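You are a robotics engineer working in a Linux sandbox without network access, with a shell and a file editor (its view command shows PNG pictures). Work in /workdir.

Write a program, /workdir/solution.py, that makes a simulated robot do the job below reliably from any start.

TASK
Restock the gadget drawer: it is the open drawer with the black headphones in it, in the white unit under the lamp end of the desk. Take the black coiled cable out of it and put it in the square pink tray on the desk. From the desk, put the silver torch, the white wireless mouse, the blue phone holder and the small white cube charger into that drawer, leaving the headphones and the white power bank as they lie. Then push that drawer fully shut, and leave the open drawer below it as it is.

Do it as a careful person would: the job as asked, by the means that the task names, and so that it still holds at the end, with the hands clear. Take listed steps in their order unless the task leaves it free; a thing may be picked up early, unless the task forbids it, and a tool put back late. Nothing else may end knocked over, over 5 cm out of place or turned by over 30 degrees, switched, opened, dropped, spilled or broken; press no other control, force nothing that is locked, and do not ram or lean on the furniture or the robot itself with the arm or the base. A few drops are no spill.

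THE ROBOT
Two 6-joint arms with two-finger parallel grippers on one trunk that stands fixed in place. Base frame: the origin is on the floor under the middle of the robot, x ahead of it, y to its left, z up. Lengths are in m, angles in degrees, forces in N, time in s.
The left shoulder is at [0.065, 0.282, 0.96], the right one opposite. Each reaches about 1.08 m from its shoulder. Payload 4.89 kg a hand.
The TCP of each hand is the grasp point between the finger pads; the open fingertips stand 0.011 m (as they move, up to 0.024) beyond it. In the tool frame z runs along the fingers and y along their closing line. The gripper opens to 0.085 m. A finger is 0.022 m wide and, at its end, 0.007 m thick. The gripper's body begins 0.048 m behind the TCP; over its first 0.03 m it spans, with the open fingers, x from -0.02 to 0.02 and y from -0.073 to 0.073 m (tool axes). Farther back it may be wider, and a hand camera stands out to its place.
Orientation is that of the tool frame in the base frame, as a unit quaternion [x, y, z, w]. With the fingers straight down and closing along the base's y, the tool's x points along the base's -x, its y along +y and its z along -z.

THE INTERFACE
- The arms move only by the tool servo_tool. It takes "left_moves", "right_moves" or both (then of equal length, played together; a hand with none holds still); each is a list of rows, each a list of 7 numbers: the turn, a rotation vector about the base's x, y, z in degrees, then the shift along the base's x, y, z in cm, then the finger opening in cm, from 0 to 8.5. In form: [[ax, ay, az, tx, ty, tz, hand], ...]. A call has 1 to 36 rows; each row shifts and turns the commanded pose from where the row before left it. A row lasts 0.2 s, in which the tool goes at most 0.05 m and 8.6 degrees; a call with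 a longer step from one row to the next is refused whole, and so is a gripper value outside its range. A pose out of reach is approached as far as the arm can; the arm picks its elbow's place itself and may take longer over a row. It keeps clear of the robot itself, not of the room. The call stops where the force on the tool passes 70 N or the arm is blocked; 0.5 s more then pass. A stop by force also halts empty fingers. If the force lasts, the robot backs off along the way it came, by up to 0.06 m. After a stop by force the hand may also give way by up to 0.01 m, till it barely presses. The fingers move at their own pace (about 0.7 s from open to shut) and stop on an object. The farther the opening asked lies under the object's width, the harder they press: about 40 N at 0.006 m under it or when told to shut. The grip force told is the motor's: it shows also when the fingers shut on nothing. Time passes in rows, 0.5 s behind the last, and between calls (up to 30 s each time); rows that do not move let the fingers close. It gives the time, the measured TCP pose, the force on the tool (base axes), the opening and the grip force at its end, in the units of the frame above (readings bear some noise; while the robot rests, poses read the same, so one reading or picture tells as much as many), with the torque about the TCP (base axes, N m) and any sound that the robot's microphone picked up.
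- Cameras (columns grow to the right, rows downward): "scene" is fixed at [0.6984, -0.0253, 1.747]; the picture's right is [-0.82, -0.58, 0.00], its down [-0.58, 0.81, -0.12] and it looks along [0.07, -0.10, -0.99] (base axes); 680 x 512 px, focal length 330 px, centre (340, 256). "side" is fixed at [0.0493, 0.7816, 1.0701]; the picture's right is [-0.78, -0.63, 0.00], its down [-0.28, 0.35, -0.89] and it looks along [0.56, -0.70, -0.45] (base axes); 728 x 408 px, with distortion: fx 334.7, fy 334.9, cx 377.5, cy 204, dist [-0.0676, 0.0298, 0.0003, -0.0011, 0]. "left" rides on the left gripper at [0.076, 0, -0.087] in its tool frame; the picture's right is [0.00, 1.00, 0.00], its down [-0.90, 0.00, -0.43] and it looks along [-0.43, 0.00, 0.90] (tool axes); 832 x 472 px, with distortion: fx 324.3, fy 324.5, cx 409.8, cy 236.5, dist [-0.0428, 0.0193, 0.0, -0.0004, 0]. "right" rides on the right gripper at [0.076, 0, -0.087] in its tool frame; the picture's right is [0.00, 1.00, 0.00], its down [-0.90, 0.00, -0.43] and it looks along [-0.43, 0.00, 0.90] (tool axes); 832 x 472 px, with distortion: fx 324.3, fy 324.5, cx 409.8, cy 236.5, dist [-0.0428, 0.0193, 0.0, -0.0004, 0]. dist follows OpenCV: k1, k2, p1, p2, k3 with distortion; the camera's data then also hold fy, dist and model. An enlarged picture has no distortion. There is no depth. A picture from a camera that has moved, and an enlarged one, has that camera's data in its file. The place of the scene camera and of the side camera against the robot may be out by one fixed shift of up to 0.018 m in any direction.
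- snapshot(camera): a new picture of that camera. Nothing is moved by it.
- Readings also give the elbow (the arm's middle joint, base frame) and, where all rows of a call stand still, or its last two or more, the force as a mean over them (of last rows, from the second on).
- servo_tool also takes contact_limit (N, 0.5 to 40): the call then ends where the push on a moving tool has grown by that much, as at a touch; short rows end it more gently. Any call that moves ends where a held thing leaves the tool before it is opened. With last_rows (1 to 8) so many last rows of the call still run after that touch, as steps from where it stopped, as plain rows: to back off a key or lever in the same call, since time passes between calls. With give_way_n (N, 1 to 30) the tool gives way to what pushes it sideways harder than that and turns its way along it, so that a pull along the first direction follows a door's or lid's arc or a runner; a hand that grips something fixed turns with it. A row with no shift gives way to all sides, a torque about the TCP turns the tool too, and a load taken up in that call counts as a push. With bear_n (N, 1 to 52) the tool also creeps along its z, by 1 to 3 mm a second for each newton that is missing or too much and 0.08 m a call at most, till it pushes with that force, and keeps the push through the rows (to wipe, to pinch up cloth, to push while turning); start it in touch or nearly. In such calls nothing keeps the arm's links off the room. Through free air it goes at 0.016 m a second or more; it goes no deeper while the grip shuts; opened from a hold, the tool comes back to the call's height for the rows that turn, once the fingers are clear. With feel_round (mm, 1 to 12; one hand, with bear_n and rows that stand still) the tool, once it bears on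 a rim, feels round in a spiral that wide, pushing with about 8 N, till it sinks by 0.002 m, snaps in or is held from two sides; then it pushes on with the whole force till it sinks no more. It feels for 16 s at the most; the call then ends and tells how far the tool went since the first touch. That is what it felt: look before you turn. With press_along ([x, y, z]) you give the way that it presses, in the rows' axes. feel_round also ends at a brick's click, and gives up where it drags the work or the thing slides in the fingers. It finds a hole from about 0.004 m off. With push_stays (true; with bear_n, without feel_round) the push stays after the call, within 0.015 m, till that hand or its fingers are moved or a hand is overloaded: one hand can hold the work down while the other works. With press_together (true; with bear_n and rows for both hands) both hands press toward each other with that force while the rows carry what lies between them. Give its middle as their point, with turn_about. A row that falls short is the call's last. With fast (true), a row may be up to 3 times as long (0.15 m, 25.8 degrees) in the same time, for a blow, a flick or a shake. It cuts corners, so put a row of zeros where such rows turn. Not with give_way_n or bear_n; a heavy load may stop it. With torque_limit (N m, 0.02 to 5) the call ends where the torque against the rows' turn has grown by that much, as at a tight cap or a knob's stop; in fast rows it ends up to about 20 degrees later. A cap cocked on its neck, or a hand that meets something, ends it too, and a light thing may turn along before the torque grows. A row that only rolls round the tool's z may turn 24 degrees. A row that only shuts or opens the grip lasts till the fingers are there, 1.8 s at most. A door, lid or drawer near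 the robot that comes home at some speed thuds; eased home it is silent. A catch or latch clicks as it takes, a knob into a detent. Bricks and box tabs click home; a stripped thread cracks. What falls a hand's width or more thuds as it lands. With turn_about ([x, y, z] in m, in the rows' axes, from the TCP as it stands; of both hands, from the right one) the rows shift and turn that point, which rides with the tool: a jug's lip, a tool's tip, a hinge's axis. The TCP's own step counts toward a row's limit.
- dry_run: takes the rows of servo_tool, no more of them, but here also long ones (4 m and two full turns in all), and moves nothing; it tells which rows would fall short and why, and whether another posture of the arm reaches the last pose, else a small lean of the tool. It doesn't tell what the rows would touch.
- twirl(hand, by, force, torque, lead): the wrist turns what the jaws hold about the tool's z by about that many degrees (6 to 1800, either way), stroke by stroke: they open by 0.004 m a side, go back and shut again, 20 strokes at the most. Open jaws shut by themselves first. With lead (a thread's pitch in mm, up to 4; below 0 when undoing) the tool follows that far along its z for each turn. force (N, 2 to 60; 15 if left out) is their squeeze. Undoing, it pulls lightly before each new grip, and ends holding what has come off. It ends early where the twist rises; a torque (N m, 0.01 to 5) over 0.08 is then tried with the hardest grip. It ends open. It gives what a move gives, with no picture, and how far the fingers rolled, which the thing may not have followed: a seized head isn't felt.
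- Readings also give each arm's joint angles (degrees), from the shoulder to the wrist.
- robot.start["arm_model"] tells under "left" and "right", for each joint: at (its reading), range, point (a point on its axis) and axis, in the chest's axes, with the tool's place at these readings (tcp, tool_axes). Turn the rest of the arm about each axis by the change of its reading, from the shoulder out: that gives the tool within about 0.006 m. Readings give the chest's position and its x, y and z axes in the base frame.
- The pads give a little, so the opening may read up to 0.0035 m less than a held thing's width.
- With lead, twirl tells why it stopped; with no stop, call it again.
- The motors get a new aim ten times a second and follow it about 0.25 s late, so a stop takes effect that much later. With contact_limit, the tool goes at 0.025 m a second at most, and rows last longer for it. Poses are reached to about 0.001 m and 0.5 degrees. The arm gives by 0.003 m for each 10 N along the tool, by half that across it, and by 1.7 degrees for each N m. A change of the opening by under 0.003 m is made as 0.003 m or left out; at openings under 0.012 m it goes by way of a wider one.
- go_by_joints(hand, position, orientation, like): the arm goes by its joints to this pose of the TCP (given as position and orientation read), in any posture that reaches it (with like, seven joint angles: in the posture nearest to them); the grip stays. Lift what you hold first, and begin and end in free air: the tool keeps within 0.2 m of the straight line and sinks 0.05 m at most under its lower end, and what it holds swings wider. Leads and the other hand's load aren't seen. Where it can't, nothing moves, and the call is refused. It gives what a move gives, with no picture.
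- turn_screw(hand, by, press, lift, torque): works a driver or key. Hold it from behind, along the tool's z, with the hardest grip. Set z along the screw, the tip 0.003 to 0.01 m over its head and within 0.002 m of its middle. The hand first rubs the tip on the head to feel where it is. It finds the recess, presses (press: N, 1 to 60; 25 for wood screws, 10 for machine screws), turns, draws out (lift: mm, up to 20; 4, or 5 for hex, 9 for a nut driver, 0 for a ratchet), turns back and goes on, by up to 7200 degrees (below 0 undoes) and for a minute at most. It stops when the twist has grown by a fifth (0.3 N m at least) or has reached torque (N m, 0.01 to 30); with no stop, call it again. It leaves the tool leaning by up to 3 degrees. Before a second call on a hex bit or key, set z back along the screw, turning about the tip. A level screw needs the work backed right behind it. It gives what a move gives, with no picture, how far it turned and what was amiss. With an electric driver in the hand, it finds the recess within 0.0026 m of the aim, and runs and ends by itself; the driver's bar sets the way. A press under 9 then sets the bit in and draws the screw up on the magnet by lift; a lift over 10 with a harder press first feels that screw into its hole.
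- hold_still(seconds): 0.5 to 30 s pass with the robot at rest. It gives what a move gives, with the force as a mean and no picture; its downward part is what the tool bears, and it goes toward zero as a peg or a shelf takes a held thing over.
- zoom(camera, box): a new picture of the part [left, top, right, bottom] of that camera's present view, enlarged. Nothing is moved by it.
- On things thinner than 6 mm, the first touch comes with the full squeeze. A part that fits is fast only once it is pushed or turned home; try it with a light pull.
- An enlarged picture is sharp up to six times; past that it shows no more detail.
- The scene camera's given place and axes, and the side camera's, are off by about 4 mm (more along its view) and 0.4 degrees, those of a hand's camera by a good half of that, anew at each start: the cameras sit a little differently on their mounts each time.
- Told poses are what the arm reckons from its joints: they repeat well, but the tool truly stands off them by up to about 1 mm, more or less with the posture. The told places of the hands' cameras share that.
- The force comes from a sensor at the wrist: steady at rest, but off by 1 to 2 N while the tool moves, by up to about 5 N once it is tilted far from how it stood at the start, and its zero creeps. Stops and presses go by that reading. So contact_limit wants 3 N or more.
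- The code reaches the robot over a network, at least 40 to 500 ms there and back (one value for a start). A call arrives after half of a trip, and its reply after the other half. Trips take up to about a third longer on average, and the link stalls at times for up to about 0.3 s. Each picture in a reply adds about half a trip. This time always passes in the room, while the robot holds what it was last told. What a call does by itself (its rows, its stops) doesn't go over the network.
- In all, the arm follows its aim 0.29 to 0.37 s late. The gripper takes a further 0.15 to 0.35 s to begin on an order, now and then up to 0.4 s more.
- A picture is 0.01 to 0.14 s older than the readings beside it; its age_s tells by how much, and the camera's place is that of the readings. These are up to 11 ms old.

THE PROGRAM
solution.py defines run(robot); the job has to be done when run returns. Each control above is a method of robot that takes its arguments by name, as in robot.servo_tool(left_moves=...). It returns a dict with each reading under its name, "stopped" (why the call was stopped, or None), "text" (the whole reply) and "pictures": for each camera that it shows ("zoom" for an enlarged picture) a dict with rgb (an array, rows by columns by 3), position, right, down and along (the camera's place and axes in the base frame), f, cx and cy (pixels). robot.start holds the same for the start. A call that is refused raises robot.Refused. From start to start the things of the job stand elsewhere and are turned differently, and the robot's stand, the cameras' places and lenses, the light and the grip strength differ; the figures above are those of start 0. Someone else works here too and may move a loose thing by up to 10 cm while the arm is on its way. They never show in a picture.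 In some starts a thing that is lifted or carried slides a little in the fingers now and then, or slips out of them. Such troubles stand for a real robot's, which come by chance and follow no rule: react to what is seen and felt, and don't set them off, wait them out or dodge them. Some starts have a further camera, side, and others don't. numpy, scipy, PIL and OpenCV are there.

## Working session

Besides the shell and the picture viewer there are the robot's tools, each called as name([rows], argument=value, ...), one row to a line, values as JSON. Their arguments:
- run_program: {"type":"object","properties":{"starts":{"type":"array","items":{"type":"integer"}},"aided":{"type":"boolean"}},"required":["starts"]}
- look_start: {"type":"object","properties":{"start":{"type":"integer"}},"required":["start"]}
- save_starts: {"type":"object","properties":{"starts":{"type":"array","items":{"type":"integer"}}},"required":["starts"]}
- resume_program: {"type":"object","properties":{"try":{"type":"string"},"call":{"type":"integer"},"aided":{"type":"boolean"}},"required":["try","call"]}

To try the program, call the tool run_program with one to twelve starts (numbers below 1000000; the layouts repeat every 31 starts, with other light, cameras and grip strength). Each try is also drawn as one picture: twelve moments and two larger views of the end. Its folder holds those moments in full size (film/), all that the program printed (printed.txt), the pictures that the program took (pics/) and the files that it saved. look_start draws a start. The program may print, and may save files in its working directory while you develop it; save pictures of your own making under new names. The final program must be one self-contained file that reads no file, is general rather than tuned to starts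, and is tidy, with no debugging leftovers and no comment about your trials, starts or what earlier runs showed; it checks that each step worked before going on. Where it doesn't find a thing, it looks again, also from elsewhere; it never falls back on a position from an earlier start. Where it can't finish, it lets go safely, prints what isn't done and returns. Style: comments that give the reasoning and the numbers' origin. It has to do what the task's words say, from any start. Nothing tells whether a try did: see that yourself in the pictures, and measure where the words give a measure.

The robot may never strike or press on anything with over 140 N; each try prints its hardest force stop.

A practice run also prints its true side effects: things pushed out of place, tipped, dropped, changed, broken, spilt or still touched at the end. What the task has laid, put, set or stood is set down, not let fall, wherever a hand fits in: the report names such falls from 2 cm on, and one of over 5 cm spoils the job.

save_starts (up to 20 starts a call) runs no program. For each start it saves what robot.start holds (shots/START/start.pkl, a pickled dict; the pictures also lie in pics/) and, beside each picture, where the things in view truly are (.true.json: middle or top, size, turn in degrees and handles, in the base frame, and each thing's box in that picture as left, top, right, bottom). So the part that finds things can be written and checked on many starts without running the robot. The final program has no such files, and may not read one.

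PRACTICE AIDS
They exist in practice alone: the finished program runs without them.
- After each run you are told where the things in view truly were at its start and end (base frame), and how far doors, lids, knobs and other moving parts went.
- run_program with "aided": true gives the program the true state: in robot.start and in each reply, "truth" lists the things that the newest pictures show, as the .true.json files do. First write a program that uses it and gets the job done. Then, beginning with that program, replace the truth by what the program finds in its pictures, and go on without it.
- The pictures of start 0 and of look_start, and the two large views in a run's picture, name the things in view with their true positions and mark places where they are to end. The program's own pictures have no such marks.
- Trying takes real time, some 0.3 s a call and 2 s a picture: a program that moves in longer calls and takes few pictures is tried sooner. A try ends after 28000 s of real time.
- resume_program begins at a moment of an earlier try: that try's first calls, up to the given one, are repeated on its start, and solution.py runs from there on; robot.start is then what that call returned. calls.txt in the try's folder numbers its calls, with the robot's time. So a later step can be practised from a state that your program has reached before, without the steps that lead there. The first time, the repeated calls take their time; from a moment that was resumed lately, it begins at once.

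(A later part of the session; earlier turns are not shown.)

View /workdir/v/a.png

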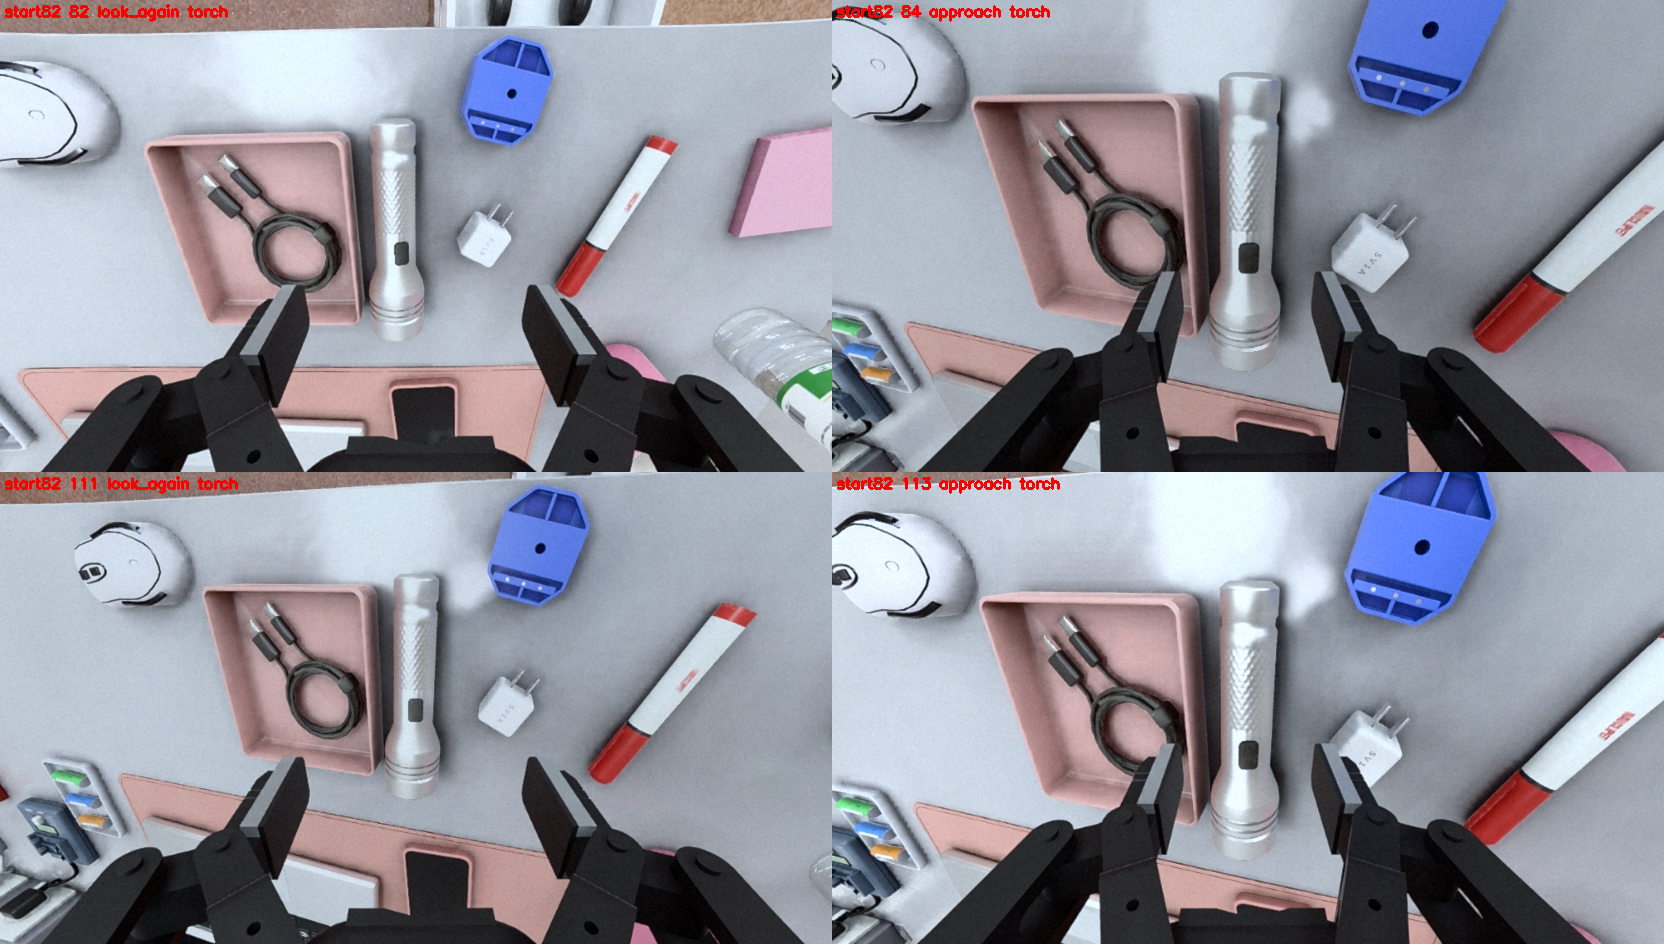

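```bash
cd /workdir; ls; ls dev; wc -l dev/p*.py; cat dev/p1_core.py
```

```text
dev
pics
runs
shots
solution.py
start0
v
aid.py
bak1
base_explore.py
build.py
cand.py
dict_.py
ds.py
ed.py
fz.py
mont.py
p1_core.py
p2a.py
p2a_old.py
p2b.py
p2b_old.py
p2c.py
p3_plan.py
p4_job.py
show.py
sum3.py
summ.py
summ2.py
t1.py
t10.py
t11.py
t12.py
t13.py
t14.py
t15.py
t16.py
t17.py
t18.py
t2.py
t2r.py
t3.py
t4.py
t5.py
t6.py
t6r.py
t7.py
t8.py
t9.py
t9r.py
t_cal.py
t_dbg.py
t_ik.py
t_plan.py
t_push.py
u.py
vt.py
   432 dev/p1_core.py
   333 dev/p2a.py
   247 dev/p2a_old.py
   178 dev/p2b.py
   113 dev/p2b_old.py
   290 dev/p2c.py
   328 dev/p3_plan.py
   383 dev/p4_job.py
  2304 total
"""Restocks the gadget drawer: the cable to the tray, four gadgets to the drawer, the drawer shut.

Only the hands' cameras are used: they are always there, and close up they place a thing to a
millimetre or two. Things are found by fitting their outlines and markings to the pictures, and
every move is planned against a height map of what has been seen. A thing is looked at again just
before the grasp and after it is set down; fingers and loads come down by touch. Only the left arm
reaches into the drawer, so the right arm passes things on by way of the desk.

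Lengths are in metres, angles in degrees, forces in newtons.
"""
import itertools
from dataclasses import dataclass, field

import cv2
import numpy as np
from scipy.spatial.transform import Rotation

# ----------------------------------------------------------------------------------------------
# The furniture's own sizes, as measured on it. Where it stands is found in the pictures.
# The drawer's frame has its origin in the middle of the front's outer face, x into the unit.
# ----------------------------------------------------------------------------------------------
DESK_Z = 0.734
DRAWER_Z = 0.287              # the drawer's floor
WALL_Z = 0.412                # top of its side walls
FRONT_Z = 0.430               # top of its front, beside the grip notch
FRONT_THICK = 0.016
INNER_HALF, OUTER_HALF, FRONT_HALF = 0.145, 0.157, 0.159
OVERHANG = 0.012              # of the desk's edge over the fronts of shut drawers
TRAY_HALF = np.array([0.075, 0.065])
TRAY_HEIGHT, TRAY_WALL, TRAY_FLOOR = 0.030, 0.004, 0.004

WIDE_OPEN = 0.085             # the grippers' largest opening
MOST_ROWS = 36                # in one call of servo_tool
STRIDE = 0.045                # of a row in free air: just under the 0.05 that a row may go


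class Stuck(Exception):
    """A step cannot be done from the present state."""


class Lost(Stuck):
    """A thing is seen nowhere."""


# ----------------------------------------------------------------------------------------------
# Geometry. A pose is (x, y, z of the surface under the thing, yaw); a stance of a hand is
# (x, y, z, yaw, pitch, roll) with zero angles for fingers down and the camera on the robot's
# side. Pitch turns about the closing line, so it keeps both pads flat on an upright side.
# ----------------------------------------------------------------------------------------------
FINGERS_DOWN = np.diag([-1.0, 1.0, -1.0])


def wrap(angle, period=360.0):
    return (angle + period / 2) % period - period / 2


def turned(xy, yaw):
    c, s = np.cos(np.radians(yaw)), np.sin(np.radians(yaw))
    xy = np.asarray(xy, float)
    return np.stack([c * xy[..., 0] - s * xy[..., 1], s * xy[..., 0] + c * xy[..., 1]], -1)


def to_world(pose, xy):
    pose = np.asarray(pose, float)
    return pose[..., :2] + turned(xy, pose[..., 3])


def to_local(pose, xy):
    return turned(np.asarray(xy, float)[..., :2] - pose[:2], -pose[3])


def at_height(xy, z):
    xy = np.asarray(xy, float)
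    return np.concatenate([xy, np.broadcast_to(z, xy.shape[:-1])[..., None]], -1)


def rectangle(x0, x1, y0, y1):
    return np.array([[x0, y0], [x1, y0], [x1, y1], [x0, y1]], float)


def circle(x, y, radius, count=16):
    return np.array([x, y]) + turned([radius, 0.0], np.arange(count) * 360.0 / count)


def along_outline(corners, spacing):
    """Evenly spaced points round a polygon."""
    closed = np.vstack([corners, corners[:1]])
    length = np.r_[0, np.cumsum(np.linalg.norm(np.diff(closed, axis=0), axis=1))]
    at = np.linspace(0, length[-1], max(8, int(length[-1] / spacing)), endpoint=False)
    return np.stack([np.interp(at, length, column) for column in closed.T], -1)


def grid(*ranges):
    return np.stack(np.meshgrid(*ranges, indexing="ij"), -1).reshape(-1, len(ranges))


def in_parts(function, rows, most=1500):
    """Applies a function to a long array part by part, which keeps its work small in memory."""
    return np.concatenate([function(part) for part in np.array_split(rows, 1 + len(rows) // most)])


def tool_axes(stance):
    angles = np.asarray(stance, float)[..., 3:] * [1, -1, 1]
    matrices = Rotation.from_euler("ZYX", angles.reshape(-1, 3), degrees=True).as_matrix()
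    return (matrices @ FINGERS_DOWN).reshape(angles.shape[:-1] + (3, 3))


def raised(stance, by):
    return stance + np.array([0, 0, by, 0, 0, 0])


def backed(stance, by):
    """The stance drawn back along the fingers."""
    stance = np.array(stance, float)
    stance[..., :3] -= np.asarray(by)[..., None] * tool_axes(stance)[..., 2]
    return stance


def tip_reach(opening):
    """How far the fingertips stand beyond the TCP: 11 mm when open, 24 mm when shut."""
    return np.interp(opening, [0, 0.035, 0.06, 0.085], [0.024, 0.023, 0.019, 0.011])


def hand_balls(opening):
    """The hand's outer shape as rows of x, y, z, radius in the tool frame.

    Finger, body and camera have the sizes of the robot's data; the links between finger and body,
    which swing out with the opening, are measured on the hand.
    """
    tip, half = tip_reach(opening), opening / 2
    link_y, link_z = 0.061 + 0.15 * opening, -0.058 - 0.25 * opening
    balls = []
    for side in (-1, 1):
        for x in (-0.011, 0.0, 0.011):
            balls += [[x, side * half, tip, 0], [x, side * (half + 0.007), tip, 0],
                      [x, side * (half + 0.013), tip - 0.006, 0]]
        for x in (-0.017, 0.0, 0.017):
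            balls += [[x, side * (half + 0.032), tip - 0.043, 0], [x, side * link_y, link_z, 0]]
        # The camera stands out on one side of the gripper, a socket on the other.
        balls += [[x, side * 0.015, z, 0] for x, z in
                  [(0.066, -0.095), (0.089, -0.083), (0.101, -0.104), (-0.053, -0.084),
                   (0.02, -0.048), (-0.02, -0.048), (0.04, -0.078), (-0.04, -0.078)]]
    balls += [[0, 0, z, 0.04] for z in (-0.118, -0.15, -0.18, -0.21, -0.25, -0.28)]
    return np.array(balls)


# ----------------------------------------------------------------------------------------------
# The things, as measured on them. Outlines are in each thing's own frame, x along its length.
# A hold's cost grows with its distance from the thing's middle, where it hangs most steadily.
# The slots share out the drawer's front half with room for the fingers between the things; where
# a slot is taken, the nearest free place is used.
# ----------------------------------------------------------------------------------------------
@dataclass
class Hold:
    """One way to take a thing: the point between the pads and the hand's yaw on the thing."""
    point: tuple
    turn: float
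    width: float
    cost: float = 0.0


@dataclass
class Thing:
    title: str
    outline: np.ndarray
    height: float
    holds: list = field(default_factory=list)
    slot: tuple = None        # where it is best laid, along the drawer, in the drawer's frame
    most_roll: float = 0.0    # of the hand, with the upper fingertip still low on its side


COIL_X, COIL_OUTER, COIL_INNER = -0.020, 0.0355, 0.0255          # the cable's middle and radii
CABLE, TORCH, MOUSE, HOLDER, CHARGER = "cable", "torch", "mouse", "holder", "charger"
TRAY, HEADPHONES, POWER_BANK, MUG, BOTTLE = "tray", "headphones", "power bank", "mug", "bottle"
GADGETS = (TORCH, MOUSE, HOLDER, CHARGER)
BYSTANDERS = (HEADPHONES, POWER_BANK, MUG, BOTTLE)       # only to be kept clear of


def mirrored(half_outline):
    """A whole outline, anticlockwise, from its left half listed from back to front."""
    half_outline = np.array(half_outline, float)
    return np.vstack([half_outline * [1, -1], half_outline[::-1]])


THINGS = {
    # The coil is pinched by its wall, one finger inside: that needs little room in a corner.
    CABLE: Thing("black coiled cable",
                 np.vstack([circle(COIL_X, 0, COIL_OUTER + 0.002)[2:-1],
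                            [[0.067, -0.018], [0.067, 0.019]]]), 0.014,
                 [Hold((*(turned([0.030, 0], at) + [COIL_X, 0]), 0.008), at + 90, 0.013,
                       0.3 * abs(at) / 90 + 0.5 * (abs(at) == 60))
                  for at in (60, 90, 120, 150, 180, -150, -120, -90, -60)]),
    TORCH: Thing("silver torch",
                 mirrored([[-0.084, 0.015], [0.022, 0.015], [0.048, 0.022], [0.084, 0.022]]), 0.044,
                 [Hold((0, 0, 0.022), 0, 0.030), Hold((-0.015, 0, 0.022), 0, 0.030, 1.5),
                  Hold((-0.035, 0, 0.022), 0, 0.030, 6.0)],
                 (0.125, 0.066), 21),
    MOUSE: Thing("white wireless mouse",
                 mirrored([[-0.053, 0.010], [-0.042, 0.024], [-0.020, 0.032], [0.036, 0.029],
                           [0.053, 0.017]]), 0.035,
                 [Hold((x, 0, 0.015), 0, 0.060, cost) for x, cost in [(-0.004, 0), (0.010, 2),
                                                                      (0.024, 5), (-0.018, 4)]],
                 (0.238, 0.0), 14),
    HOLDER: Thing("blue phone holder",
                  mirrored([[-0.0295, 0.009], [-0.017, 0.023], [0.017, 0.023], [0.0295, 0.009]]),
                  0.023,
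                  [Hold((0, 0, 0.012), 0, 0.046), Hold((0, 0, 0.012), 90, 0.059, 0.6)],
                  (0.125, 0.004), 14),
    CHARGER: Thing("small white cube charger",
                   mirrored([[-0.0225, 0.007], [-0.0075, 0.014], [0.0225, 0.014]]), 0.026,
                   [Hold((0.0075, 0, 0.013), 0, 0.028), Hold((0, 0, 0.013), 90, 0.045, 2.5)],
                   (0.235, -0.075), 14),
    TRAY: Thing("pink tray", rectangle(-1, 1, -1, 1) * TRAY_HALF, TRAY_HEIGHT),
    HEADPHONES: Thing("black headphones",
                      mirrored([[0.0, 0.0], [0.0, 0.048], [-0.092, 0.048], [-0.092, 0.083],
                                [0.04, 0.083], [0.092, 0.03]]), 0.075),
    POWER_BANK: Thing("white power bank", rectangle(-0.070, 0.070, -0.034, 0.034), 0.017),
    MUG: Thing("mug", circle(0, 0, 0.048), 0.097),
    BOTTLE: Thing("bottle", circle(0, 0, 0.040), 0.217),
}


# ----------------------------------------------------------------------------------------------
# Free space
# ----------------------------------------------------------------------------------------------
class HeightMap:
    """The room as seen from above: every cell is solid up to its height.

    Whatever is clear at one height is then clear above it too, so a hand that fits at the
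    bottom of a vertical move fits all the way.
    """
    CELL = 0.002
    ORIGIN = np.array([0.1, -0.9])        # with the shape, all that the arms reach of the room
    SHAPE = (650, 800)

    def __init__(self):
        self.height = np.full(self.SHAPE, DRAWER_Z, np.float32)      # no hand goes any lower
        self.levels = self.distances = None

    def cells(self, xy):
        index = np.rint((xy[..., :2] - self.ORIGIN) / self.CELL).astype(int)
        return tuple(np.clip(index[..., k], 0, self.SHAPE[k] - 1) for k in (0, 1))

    def add_mask(self, mask, top):
        self.height[mask] = np.maximum(self.height[mask], top)

    def add(self, pose, outline, top):
        corners = (to_world(pose, outline) - self.ORIGIN)[:, ::-1] / self.CELL
        mask = np.zeros(self.SHAPE, np.uint8)
        cv2.fillPoly(mask, [np.rint(corners * 16).astype(np.int32)], 1, shift=4)
        self.add_mask(mask > 0, top)

    def clearance(self, points):
        """Sideways distance from each point to the nearest solid that reaches its height."""
        if self.levels is None:
            self.levels = np.unique(self.height)
            # In half cells, as bytes; the last layer is for points over everything.
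            self.distances = np.full((len(self.levels) + 1, *self.SHAPE), 255, np.uint8)
            for layer, level in zip(self.distances, self.levels):
                free = (self.height < level).astype(np.uint8)
                cells = cv2.distanceTransform(free, cv2.DIST_L2, 5)
                layer[:] = cv2.convertScaleAbs(cells.clip(0, 200), alpha=2)
        level = np.searchsorted(self.levels, points[..., 2])
        return self.distances[(level, *self.cells(points))] * (self.CELL / 2)


# ----------------------------------------------------------------------------------------------
# One arm: its reach, and how it is moved
# ----------------------------------------------------------------------------------------------
class Arm:
    """The lengths of its links are taken from the model that the robot gives of itself."""

    def __init__(self, name, link):
        self.name, self.link = name, link
        self.opening = WIDE_OPEN
        model = link.robot.start["arm_model"][name]
        point, axis = np.array(model["point"]), np.array(model["axis"])
        across = axis[1]

        def in_plane(a, b):
            return np.linalg.norm(np.cross(a - b, across))

        self.shoulder = point[0] + link.robot.start["chest position"]
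        self.upper, self.fore = in_plane(point[3], point[1]), in_plane(point[4], point[3])
        self.offset = (point[6] - point[0]) @ across
        self.wrist = abs((point[6] - point[5]) @ axis[5])
        self.tool = abs((np.array(model["tcp"]) - point[5]) @ axis[6])

    def reading(self, key):
        return self.link.state[f"{self.name}_{key}"]

    @property
    def stance(self):
        axes = Rotation.from_quat(self.reading("orientation")).as_matrix()
        angles = Rotation.from_matrix(axes @ FINGERS_DOWN).as_euler("ZYX", degrees=True)
        return self.unwound(np.r_[self.reading("position"), angles * [1, -1, 1]])

    def posture(self, stances):
        """Solves the arm, elbow up as it starts, for an array of stances.

        Returns a cost that grows toward the end of its reach (infinite beyond it or a joint's
        range), balls round its wrist and forearm, and its heading.
        """
        axes = tool_axes(stances)
        fingers = axes[..., 2]
        centre = stances[..., :3] - self.tool * fingers
        x, y, _ = np.moveaxis(centre - self.shoulder, -1, 0)
        heading = np.arctan2(y, x) - np.arcsin(np.clip(self.offset / np.hypot(x, y), -1, 1))
        out = np.stack([np.cos(heading), np.sin(heading), 0 * heading], -1)
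        across = np.cross([0, 0, 1], out)
        link = np.cross(fingers, across)
        link /= np.linalg.norm(link, axis=-1, keepdims=True)
        knuckle = centre - self.wrist * link
        wrist = knuckle - self.offset * across
        radial, rise = ((wrist - self.shoulder) * out).sum(-1), wrist[..., 2] - self.shoulder[2]
        cos_bend = ((radial ** 2 + rise ** 2 - self.upper ** 2 - self.fore ** 2)
                    / (2 * self.upper * self.fore))
        bend = np.arccos(np.clip(cos_bend, -1, 1))
        lift = np.arctan2(radial, rise) - np.arctan2(self.fore * np.sin(bend),
                                                     self.upper + self.fore * np.cos(bend))
        elbow = self.shoulder + self.upper * (np.sin(lift)[..., None] * out
                                              + np.cos(lift)[..., None] * [0, 0, 1])
        flex = lift + bend + np.arctan2(link[..., 2], (link * out).sum(-1))
        spin = np.arccos(np.clip(-(axes[..., 0] * link).sum(-1), -1, 1))
        lift, bend, flex, spin = np.degrees([lift, bend, flex, spin])
        balls = np.stack([(centre + knuckle) / 2, knuckle, (knuckle + wrist) / 2, wrist,
                          0.75 * wrist + 0.25 * elbow, (wrist + elbow) / 2, elbow], -2)
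        # The limits keep some degrees off the ends of the joints' ranges, and the wrist off the
        # plate that the arms stand on.
        at_plate = ((balls[..., 0] < np.interp(balls[..., 2], [0.64, 0.70], [0.16, 0.235]))
                    & (abs(balls[..., 2] - 0.78) < 0.135))
        fits = ((bend > 11) & (bend < 158) & (lift < 109) & (flex < 255) & (spin < 168)
                & ~at_plate[..., :4].any(-1))
        cost = (np.maximum(0, 32 - bend) / 10) ** 2 + (np.maximum(0, spin - 100) / 60) ** 2
        return np.where(fits, cost, np.inf), balls, np.degrees(heading)

    def unwound(self, stance):
        """The same stance with the yaw that the last joint reaches without passing its stop."""
        heading = self.posture(stance)[2]
        stance = stance.copy()
        stance[..., 3] = heading + wrap(stance[..., 3] - heading)
        return stance

    def within_reach(self, stance):
        """The stance, drawn toward the shoulder if the arm would be at full stretch."""
        inward = np.r_[self.shoulder[:2] - stance[:2], np.zeros(4)]
        stances = stance + np.linspace(0, 0.15, 16)[:, None] * inward
        return stances[np.argmax(self.posture(stances)[0] < 1.5)]

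    def room(self, world, stances, opening, load=None, headroom=0.002):
        """Cost of the postures, and the least clearance of hand, wrist and load in each."""
        cost, links, _ = self.posture(stances)
        room = np.zeros(cost.shape)
        fits = np.isfinite(cost)
        balls = hand_balls(opening)
        if load is not None:
            balls = np.vstack([balls, np.c_[load, np.zeros(len(load))]])
        chosen = stances[fits]
        points = chosen[:, None, :3] + balls[:, :3] @ np.swapaxes(tool_axes(chosen), -1, -2)
        points = np.concatenate([points, links[fits]], 1)
        radius = np.r_[balls[:, 3], np.full(links.shape[-2], 0.06)]      # over the links' girth
        points[..., 2] -= radius + headroom
        room[fits] = (world.clearance(points) - radius).min(-1, initial=1.0)
        return cost, room

    def rows(self, path, step):
        """Rows for servo_tool through the stances of a path, easing in and out of each leg.

        A row goes one step at most, and turns by 8 of the 8.6 degrees that it may.
        """
        stances = [path[0]]
        for a, b in zip(path, path[1:]):
            size = max(np.linalg.norm(b[:3] - a[:3]) / step, np.abs(b[3:] - a[3:]).sum() / 8.0)
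            if size > 0.02:
                easing = [0.4] if size > 1.5 else []
                count = max(1, int(np.ceil(size - 2 * sum(easing))))
                share = np.cumsum(easing + [1.0] * count + easing)
                stances += [a + (b - a) * part for part in share / share[-1]]
        stances = np.array(stances if len(stances) > 1 else stances * 2)
        axes = tool_axes(stances)
        turns = Rotation.from_matrix(axes[1:] @ np.swapaxes(axes[:-1], 1, 2))
        return np.c_[turns.as_rotvec(degrees=True), np.diff(stances[:, :3], axis=0) * 100,
                     np.full(len(turns), self.opening * 100)].tolist()

    def can_follow(self, path):
        """Asks the robot itself, which knows its own body better than the model above."""
        rows = self.rows(path, STRIDE)
        if len(rows) > MOST_ROWS:
            rows = self.merged(rows, int(np.ceil(len(rows) / MOST_ROWS)))
        reply = self.link.robot.dry_run(**{f"{self.name}_moves": rows})
        return "fall short" not in reply["text"]

    @staticmethod
    def merged(rows, count):
        """Every so many rows as one: a dry run takes long rows, but no more of them."""
        result = []
        for first in range(0, len(rows), count):
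            part = np.array(rows[first:first + count])
            turn = Rotation.identity()
            for row in part:
                turn = Rotation.from_rotvec(row[:3], degrees=True) * turn
            result.append([*turn.as_rotvec(degrees=True), *part[:, 3:6].sum(0), part[-1, 6]])
        return np.array(result).tolist()

    def follow(self, path, step=STRIDE, **options):
        """Moves through the stances. False if the robot stopped or fell short on the way."""
        rows = self.rows([self.stance] + [self.unwound(stance) for stance in path], step)
        for first in range(0, len(rows), MOST_ROWS):
            moves = {f"{self.name}_moves": rows[first:first + MOST_ROWS]}
            reply = self.link.servo(**moves, **options)
            if reply["stopped"] or "out of reach" in reply["text"]:
                return False
        return True

    def set_opening(self, opening):
        self.opening = float(np.clip(opening, 0, WIDE_OPEN))
        self.link.servo(**{f"{self.name}_moves": [[0, 0, 0, 0, 0, 0, self.opening * 100]]})

    def grips(self):
        """Whether the fingers press on something. Shut, they also press on each other."""
        return self.reading("gripper_force") > 2 and self.reading("gripper_width") > 0.003


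class Link:
    """The robot, with its latest readings."""

    def __init__(self, robot):
        self.robot, self.state = robot, robot.start

    def servo(self, **arguments):
        self.state = self.robot.servo_tool(**arguments)
        return self.state
```

```bash
cd /workdir; cat dev/p3_plan.py
```

```text
# ----------------------------------------------------------------------------------------------
# Planning: how to take a thing, where to lay it, and the way between. Costs share one scale, on
# which 1 is a slight drawback: a lean of 25 degrees, 8 mm of clearance, 4 cm off a slot.
# ----------------------------------------------------------------------------------------------
HOVER = 0.12                  # from here the hand's camera sees all of the thing under it
TIP_GAP = 0.0025              # left under the fingertips: just over the error of heights and poses
LEAST_ROOM = 0.002            # one cell of the height map
CLUTTER_HEIGHT = 0.022        # taken for pens, notes and whatever else lies on the desk
RELEASE = 0.012               # the fingers open by this much to let go: 6 mm clear on each side
SPARES = (0.024, 0.017, 0.011)            # opening over a thing's width, by the room beside it
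PITCHES = np.arange(-35, 36, 7)           # leaning farther, the hand's camera nears the surface
ABOVE = 0.055                 # a load comes straight down from here, just over the tallest gadget


class Room:
    """What the pictures have shown so far."""

    def __init__(self):
        self.drawer = None    # the drawer's frame
        self.desk = None      # the same axes, at the desk's edge
        self.poses = {}
        self.set_down = set()     # things that a hand set down where they lie
        self.clutter = np.zeros(HeightMap.SHAPE, bool)            # all other things on the desk

    def surface(self, z):
        """The frame of the desk or of the drawer, and the ranges in it where things can lie."""
        if z < DESK_Z:
            return self.drawer, (0.025, to_local(self.drawer, self.desk)[0]), (-0.135, 0.135)
        return self.desk, (-0.01, 0.35), (-0.95, 0.19)       # as far as the arms reach

    def floor_at(self, pose):
        """The height of what lies under a pose: drawer floor, desk or tray floor."""
        if pose[2] < DESK_Z:
            return DRAWER_Z
        in_tray = TRAY in self.poses and (abs(to_local(self.poses[TRAY], pose)) < TRAY_HALF).all()
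        return DESK_Z + TRAY_FLOOR * in_tray

    def heights(self, without=None, clutter=True):
        world = HeightMap()
        if clutter:
            world.add_mask(self.clutter, DESK_Z + CLUTTER_HEIGHT)
        world.add(self.desk, rectangle(0, 1, -2, 2), DESK_Z)
        world.add(self.drawer, rectangle(0, FRONT_THICK, -FRONT_HALF, FRONT_HALF), FRONT_Z)
        for side in (-1, 1):
            world.add(self.drawer, rectangle(0, 1, side * INNER_HALF, side * OUTER_HALF), WALL_Z)
        for name, pose in self.poses.items():
            thing = THINGS[name]
            if name == TRAY and without != TRAY:
                inner = thing.outline - np.sign(thing.outline) * TRAY_WALL
                world.add(pose, np.vstack([thing.outline, thing.outline[:1], inner, inner[:1]]),
                          pose[2] + thing.height)
            elif name != without:
                world.add(pose, thing.outline, pose[2] + thing.height)
        return world

    def is_home(self, name):
        """Whether the thing was last seen lying wholly on the floor of its place."""
        pose = self.poses.get(name)
        if pose is None:
            return False
        outline = to_world(pose, THINGS[name].outline)
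        if name == CABLE:
            return (TRAY in self.poses and DESK_Z <= pose[2] < DESK_Z + 2 * TRAY_FLOOR
                    and (abs(to_local(self.poses[TRAY], outline)) < TRAY_HALF).all())
        x, y = to_local(self.drawer, outline).T
        return pose[2] < DRAWER_Z + 0.005 and x.min() > 0 and abs(y).max() < OUTER_HALF


def tightness(room):
    """Cost of little clearance: none from 12 mm on, well over what the cameras may be out by."""
    return np.where(room < LEAST_ROOM, np.inf, (np.maximum(0, 0.012 - room) / 0.004) ** 2)


@dataclass
class Grasp:
    name: str
    pose: np.ndarray          # of the thing when the hand has this stance
    stance: np.ndarray
    width: float
    opening: float
    cost: float

    @property
    def level(self):
        """The stance without its roll: the pads stand the thing square between them."""
        return self.stance * [1, 1, 1, 1, 1, 0]

    def stances_for(self, poses):
        """The stances that bring the held thing to these poses."""
        poses = np.asarray(poses, float)
        stances = np.tile(self.level, poses.shape[:-1] + (1,))
        stances[..., :2] = to_world(poses, to_local(self.pose, self.stance))
        stances[..., 2:4] += poses[..., 2:4] - self.pose[2:4]
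        return stances

    def pose_at(self, stance):
        """Where the held thing is when the hand has another stance."""
        pose = self.pose + (stance - self.stance)[..., :4]
        pose[..., :2] = stance[..., :2] - turned(to_local(self.pose, self.stance), pose[..., 3])
        return pose

    @property
    def load(self):
        """The thing's outline in the tool frame, as high as the fingertips."""
        outline = to_world(self.pose, along_outline(THINGS[self.name].outline, 0.008))
        points = at_height(outline, self.pose[2] + TIP_GAP)
        return (points - self.stance[:3]) @ tool_axes(self.level)


def grasps(arm, name, pose, world, each=3):
    """The best few ways to take the thing by each hold and from each side, cheapest first.

    The fingertips go as low as they can, which gives the pads the most of the thing to hold.
    """
    thing, found = THINGS[name], []
    rolls = np.arange(-thing.most_roll, thing.most_roll + 1, 7)
    for hold, flip in itertools.product(thing.holds, (0, 180)):
        angles = grid([pose[3] + hold.turn + flip], PITCHES, rolls)
        point = np.r_[to_world(pose, hold.point[:2]), pose[2] + hold.point[2]]
        aims = np.c_[np.tile(point, (len(angles), 1)), angles]
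        up = tool_axes(aims)[:, 2]
        options = []
        for spare in SPARES:
            opening = min(hold.width + spare, WIDE_OPEN)
            tips = np.vstack([hand_balls(opening), hand_balls(hold.width)])[:, :3]
            lowest = hold.point[2] + (up @ tips.T).min(1)
            stances = backed(aims, (lowest - TIP_GAP) / up[:, 2])
            way_in = [backed(stances, by) for by in (0, 0.015, 0.03, HOVER)]
            cost, room = arm.room(world, np.stack(way_in + [raised(stances, 0.04)]), opening)
            room[0] = np.minimum(room[0], 2 * arm.room(world, stances, hold.width)[1])
            cost = (cost.max(0) + tightness(room.min(0)) + tightness(spare / 2) + hold.cost
                    + (angles[:, 1] / 25) ** 2 + (3 * angles[:, 2] / max(thing.most_roll, 1)) ** 2)
            options.append((cost, stances, np.full(len(cost), opening)))
        cost, stances, opening = map(np.concatenate, zip(*options))
        pitches = set()
        for k in np.argsort(cost)[:np.isfinite(cost).sum()]:
            # Other pitches matter later, in reaching the place where the thing is laid.
            if all(abs(stances[k, 4] - pitch) > 10 for pitch in pitches) and len(pitches) < each:
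                pitches.add(stances[k, 4])
                found.append(Grasp(name, pose, stances[k], hold.width, opening[k], cost[k]))
    return sorted(found, key=lambda grasp: grasp.cost)


def lookout(arms, pose, world):
    """The arm and the stance that best give a close picture of a place; None if neither reaches."""
    angles = grid(np.arange(0, 360, 30), PITCHES, [0])
    stances = backed(np.c_[np.tile(pose[:3] + [0, 0, 0.025], (len(angles), 1)), angles], HOVER)
    awkward = (angles[:, 1] / 25) ** 2 + abs(wrap(angles[:, 0])) / 180
    costs = [cost + tightness(room - 0.015) + awkward
             for cost, room in (arm.room(world, stances, WIDE_OPEN) for arm in arms)]
    which, best = np.unravel_index(np.argmin(costs), np.shape(costs))
    return (arms[which], stances[best]) if np.isfinite(costs[which][best]) else (None, None)


def free_poses(name, frame, local, world, cost, most=1200):
    """Of poses given in a frame, those where the thing has room, with their costs."""
    poses = np.c_[to_world(frame, local[:, :2]), np.full(len(local), frame[2]),
                  local[:, 2] + frame[3]]
    outline = along_outline(THINGS[name].outline, 0.008)
    points, z = np.vstack([outline, outline[::3] / 2]), frame[2] + TRAY_FLOOR / 2

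    def least_room(some):
        return world.clearance(at_height(to_world(some[:, None], points), z)).min(1)

    room = in_parts(least_room, poses)
    cost = cost + tightness(room) - 20 * np.minimum(room, 0.025)
    best = np.argsort(cost)[:min(most, np.isfinite(cost).sum())]
    return poses[best], cost[best]


def home_poses(name, room, world):
    """Where the thing can lie in the tray or the drawer."""
    if name == CABLE:
        steps = np.arange(-0.02, 0.0201, 0.002)
        local = grid(steps, steps, np.arange(0, 360, 6.0))
        tray = room.poses[TRAY] + [0, 0, TRAY_FLOOR, 0]
        return free_poses(name, tray, local, world, 0.0)
    # Lying along the drawer's travel, the torch cannot roll when the drawer is pushed.
    local = grid(np.arange(0.04, 0.32, 0.006), np.arange(-0.12, 0.121, 0.006), [0, 90, 180, 270])
    cost = (np.linalg.norm(local[:, :2] - THINGS[name].slot, axis=1) / 0.04
            + (local[:, 2] % 180 > 0) * {TORCH: 5.0, MOUSE: 1.0}.get(name, 0.0))
    return free_poses(name, room.drawer, local, world, cost)


def relay_poses(name, room, world, giver, taker):
    """Free places on the desk where one arm can lay the thing and the other can take it."""
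    local = grid(np.arange(0.03, 0.26, 0.01), np.arange(-0.55, 0.1, 0.01), np.arange(0, 360, 20.0))
    outline = turned(THINGS[name].outline, local[:, 2:])
    local = local[local[:, 0] + outline[..., 0].min(1) > 0.012]          # all of it on the desk
    places = to_world(room.desk, local[:, :2])
    reach = np.max([np.linalg.norm(places - arm.shoulder[:2], axis=1) for arm in (giver, taker)], 0)
    # Best well within the reach of both, and not so near the edge that a slip would go over it.
    cost = np.maximum(0, reach - 0.85) / 0.04 + np.maximum(0, 0.08 - local[:, 0]) / 0.03
    poses, cost = free_poses(name, room.desk, local, world, cost, 600)
    hold = THINGS[name].holds[0]
    points = at_height(to_world(poses, hold.point[:2]), DESK_Z + tip_reach(hold.width) + TIP_GAP)
    taking = np.full(len(poses), np.inf)
    for flip, pitch in itertools.product((0, 180), PITCHES[1::2]):
        leaning = np.tile([pitch, 0], (len(poses), 1))
        stances = np.c_[points, poses[:, 3] + hold.turn + flip, leaning]
        posture, space = taker.room(world, stances, min(hold.width + SPARES[0], WIDE_OPEN))
        taking = np.minimum(taking, posture + tightness(space) + (pitch / 25) ** 2)
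    best = np.argsort(cost + taking)[:np.isfinite(taking).sum()]
    return poses[best], (cost + taking)[best]


def placings(arm, grasp, targets, world):
    """Cost of laying the held thing at each of the target poses."""
    poses, cost = targets
    stances = grasp.stances_for(poses)
    posture, room = arm.room(world, np.stack([stances, raised(stances, 0.07)]),
                             grasp.width + RELEASE)
    return cost + posture.max(0) + tightness(room.min(0))


def routes(arm, room, start, goal, levels):
    """Ways from one stance to another, the lowest first: up, across and down.

    The hand leaves and enters the drawer in a shaft far enough out for the wrist to pass the
    desk's edge, and crosses the edge over the drawer, so a load is never over the floor.
    """
    start, goal = arm.unwound(start), arm.unwound(goal)
    over_walls = FRONT_Z + 0.09           # room for a load under the fingertips

    def at(stance, z, xy=None):
        return np.r_[stance[:2] if xy is None else xy, z, stance[3:]]

    low = [stance[2] < DESK_Z for stance in (start, goal)]
    if all(low):
        yield [start, goal]
        for z in (DRAWER_Z + 0.09, DRAWER_Z + 0.13, DRAWER_Z + 0.17, over_walls):
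            yield [start, at(start, max(start[2], z)), at(goal, max(goal[2], z)), goal]
    for level, out in itertools.product(levels, (None, 0.21, 0.16, 0.12)[:1 + 3 * any(low)]):
        legs = []
        for stance, is_low in zip((start, goal), low):
            if is_low:
                shaft = stance[:2] if out is None else to_world(room.desk, [-out, 0.03])
                z = max(stance[2], over_walls)
                legs.append([stance, at(stance, z), at(stance, z, shaft), at(stance, level, shaft)])
            else:
                rise = max(0.0, level - stance[2])
                legs.append([stance, backed(stance, rise / -tool_axes(stance)[2, 2])])
        a, b = legs[0][-1], legs[1][-1]
        middle = (a + b) / 2
        x, y = to_local(room.desk, middle)
        passes = [(max(x, 0.1), y), (x, y), (min(x, 0.06), y), (x + 0.06, y)]
        if any(low):
            y = to_local(room.desk, b if low[0] else a)[1]
            passes = [(x, np.clip(y, -side, side))
                      for x, side in [(0.06, 0.06), (0.1, 0.06), (0.03, 0.08), (0.0, 0.09)]]
        # Upright, a hand can turn where a leaning one lacks the reach.
        for leaning, place in itertools.product((1, 0), passes):
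            via = np.r_[to_world(room.desk, place), middle[2:4], middle[4:] * leaning]
            yield legs[0] + [via] + legs[1][::-1]


def sampled(path, spacing):
    """Stances along a path. A degree counts as the 2.5 mm that it moves the gripper's body."""
    stances = [path[0]]
    for a, b in zip(path, path[1:]):
        count = 1 + int((np.linalg.norm(b[:3] - a[:3]) + np.abs(b - a)[3:].sum() / 400) / spacing)
        stances += list(np.linspace(a, b, count + 1)[1:])
    return np.array(stances[1:])


def is_clear(arm, world, path, opening, load=None):
    """Whether all of a path is in reach, with 15 mm round the hand once it is on its way."""
    stances = sampled(path, 0.015)
    cost, room = arm.room(world, stances, opening, load, headroom=0.015)
    # Straight over its ends the way is as free as the ends are, and those are checked apart.
    at_ends = np.any([(np.linalg.norm(stances[:, :2] - end[:2], axis=1) < 0.02)
                      & (abs(stances[:, 3:] - end[3:]).sum(1) < 6) & (stances[:, 2] < end[2] + 0.15)
                      for end in (path[0], path[-1])], 0)
    # A hand may stand just outside the model's cautious limits, and still has to get away.
    setting_out = np.linalg.norm(stances[:, :3] - path[0][:3], axis=1) < 0.02
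    return (setting_out | np.isfinite(cost) & (at_ends | (room > 0.015))).all()


def hazard(room, world, path, load):
    """Cost of a way for a load that may slip: its height, and its length over things or floor."""
    stances = sampled(path, 0.015)
    stances = stances[stances[:, 2] > DESK_Z]
    if not len(stances):
        return 0.0
    points = stances[:, None, :3] + load @ np.swapaxes(tool_axes(stances), -1, -2)
    over_things = (world.clearance(at_height(points[..., :2], DESK_Z + 0.005)) < 0.008).any(1)
    x, y = to_local(room.desk, stances).T
    over_floor = (x < 0.03) & (abs(y) > 0.11)
    return 0.1 * over_things.sum() + 0.4 * over_floor.sum() + 30 * (stances[:, 2].max() - DESK_Z)


def route(arm, room, world, start, goal, held=None, accept=lambda path: True):
    """The first clear way. A load is carried low, and where it can be over the bare desk.

    At the levels tried, a load passes over the pens, the tray and the gadgets in turn, and an
    empty hand over the gadgets, the mug and the bottle.
    """
    opening, load = (held.width, held.load) if held else (arm.opening, None)
    paths = routes(arm, room, start, goal, (0.79, 0.815, 0.85, 0.92, 1.02)[0 if held else 2:])
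    if held:
        paths = sorted(paths, key=lambda path: hazard(room, world, path, load))
    return next((path for path in paths
                 if is_clear(arm, world, path, opening, load) and accept(path)), None)


def transfers(arm, name, pose, targets, world):
    """(cost, grasp, target) for moving a thing with one arm, cheapest first."""
    found = []
    for grasp in grasps(arm, name, pose, world):
        # A hand that has come to look keeps its stance unless another is clearly better.
        turn = abs(arm.unwound(grasp.stance) - arm.stance)[3:].sum()
        cost = grasp.cost + min(turn / 30, 1.5)
        if not len(targets[0]) or found and cost + targets[1][0] > min(found)[0] + 3:
            continue
        costs = cost + placings(arm, grasp, targets, world)
        if np.isfinite(costs.min()):
            found.append((costs.min(), len(found), grasp, targets[0][costs.argmin()]))
    return [(cost, grasp, target) for cost, _, grasp, target in sorted(found)]


def lifted(arm, grasp, world):
    """The stance just after the pick: up, and a little away from whatever the thing lay against."""
    shifts = np.vstack([[0, 0], circle(0, 0, 0.006, 8)])
    stances = raised(grasp.stance, 0.006) + np.c_[shifts, np.zeros((len(shifts), 4))]
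    cost, room = arm.room(world, stances, grasp.width, grasp.load)
    return stances[np.argmin(cost - 1000 * np.minimum(room, 0.006))]
```

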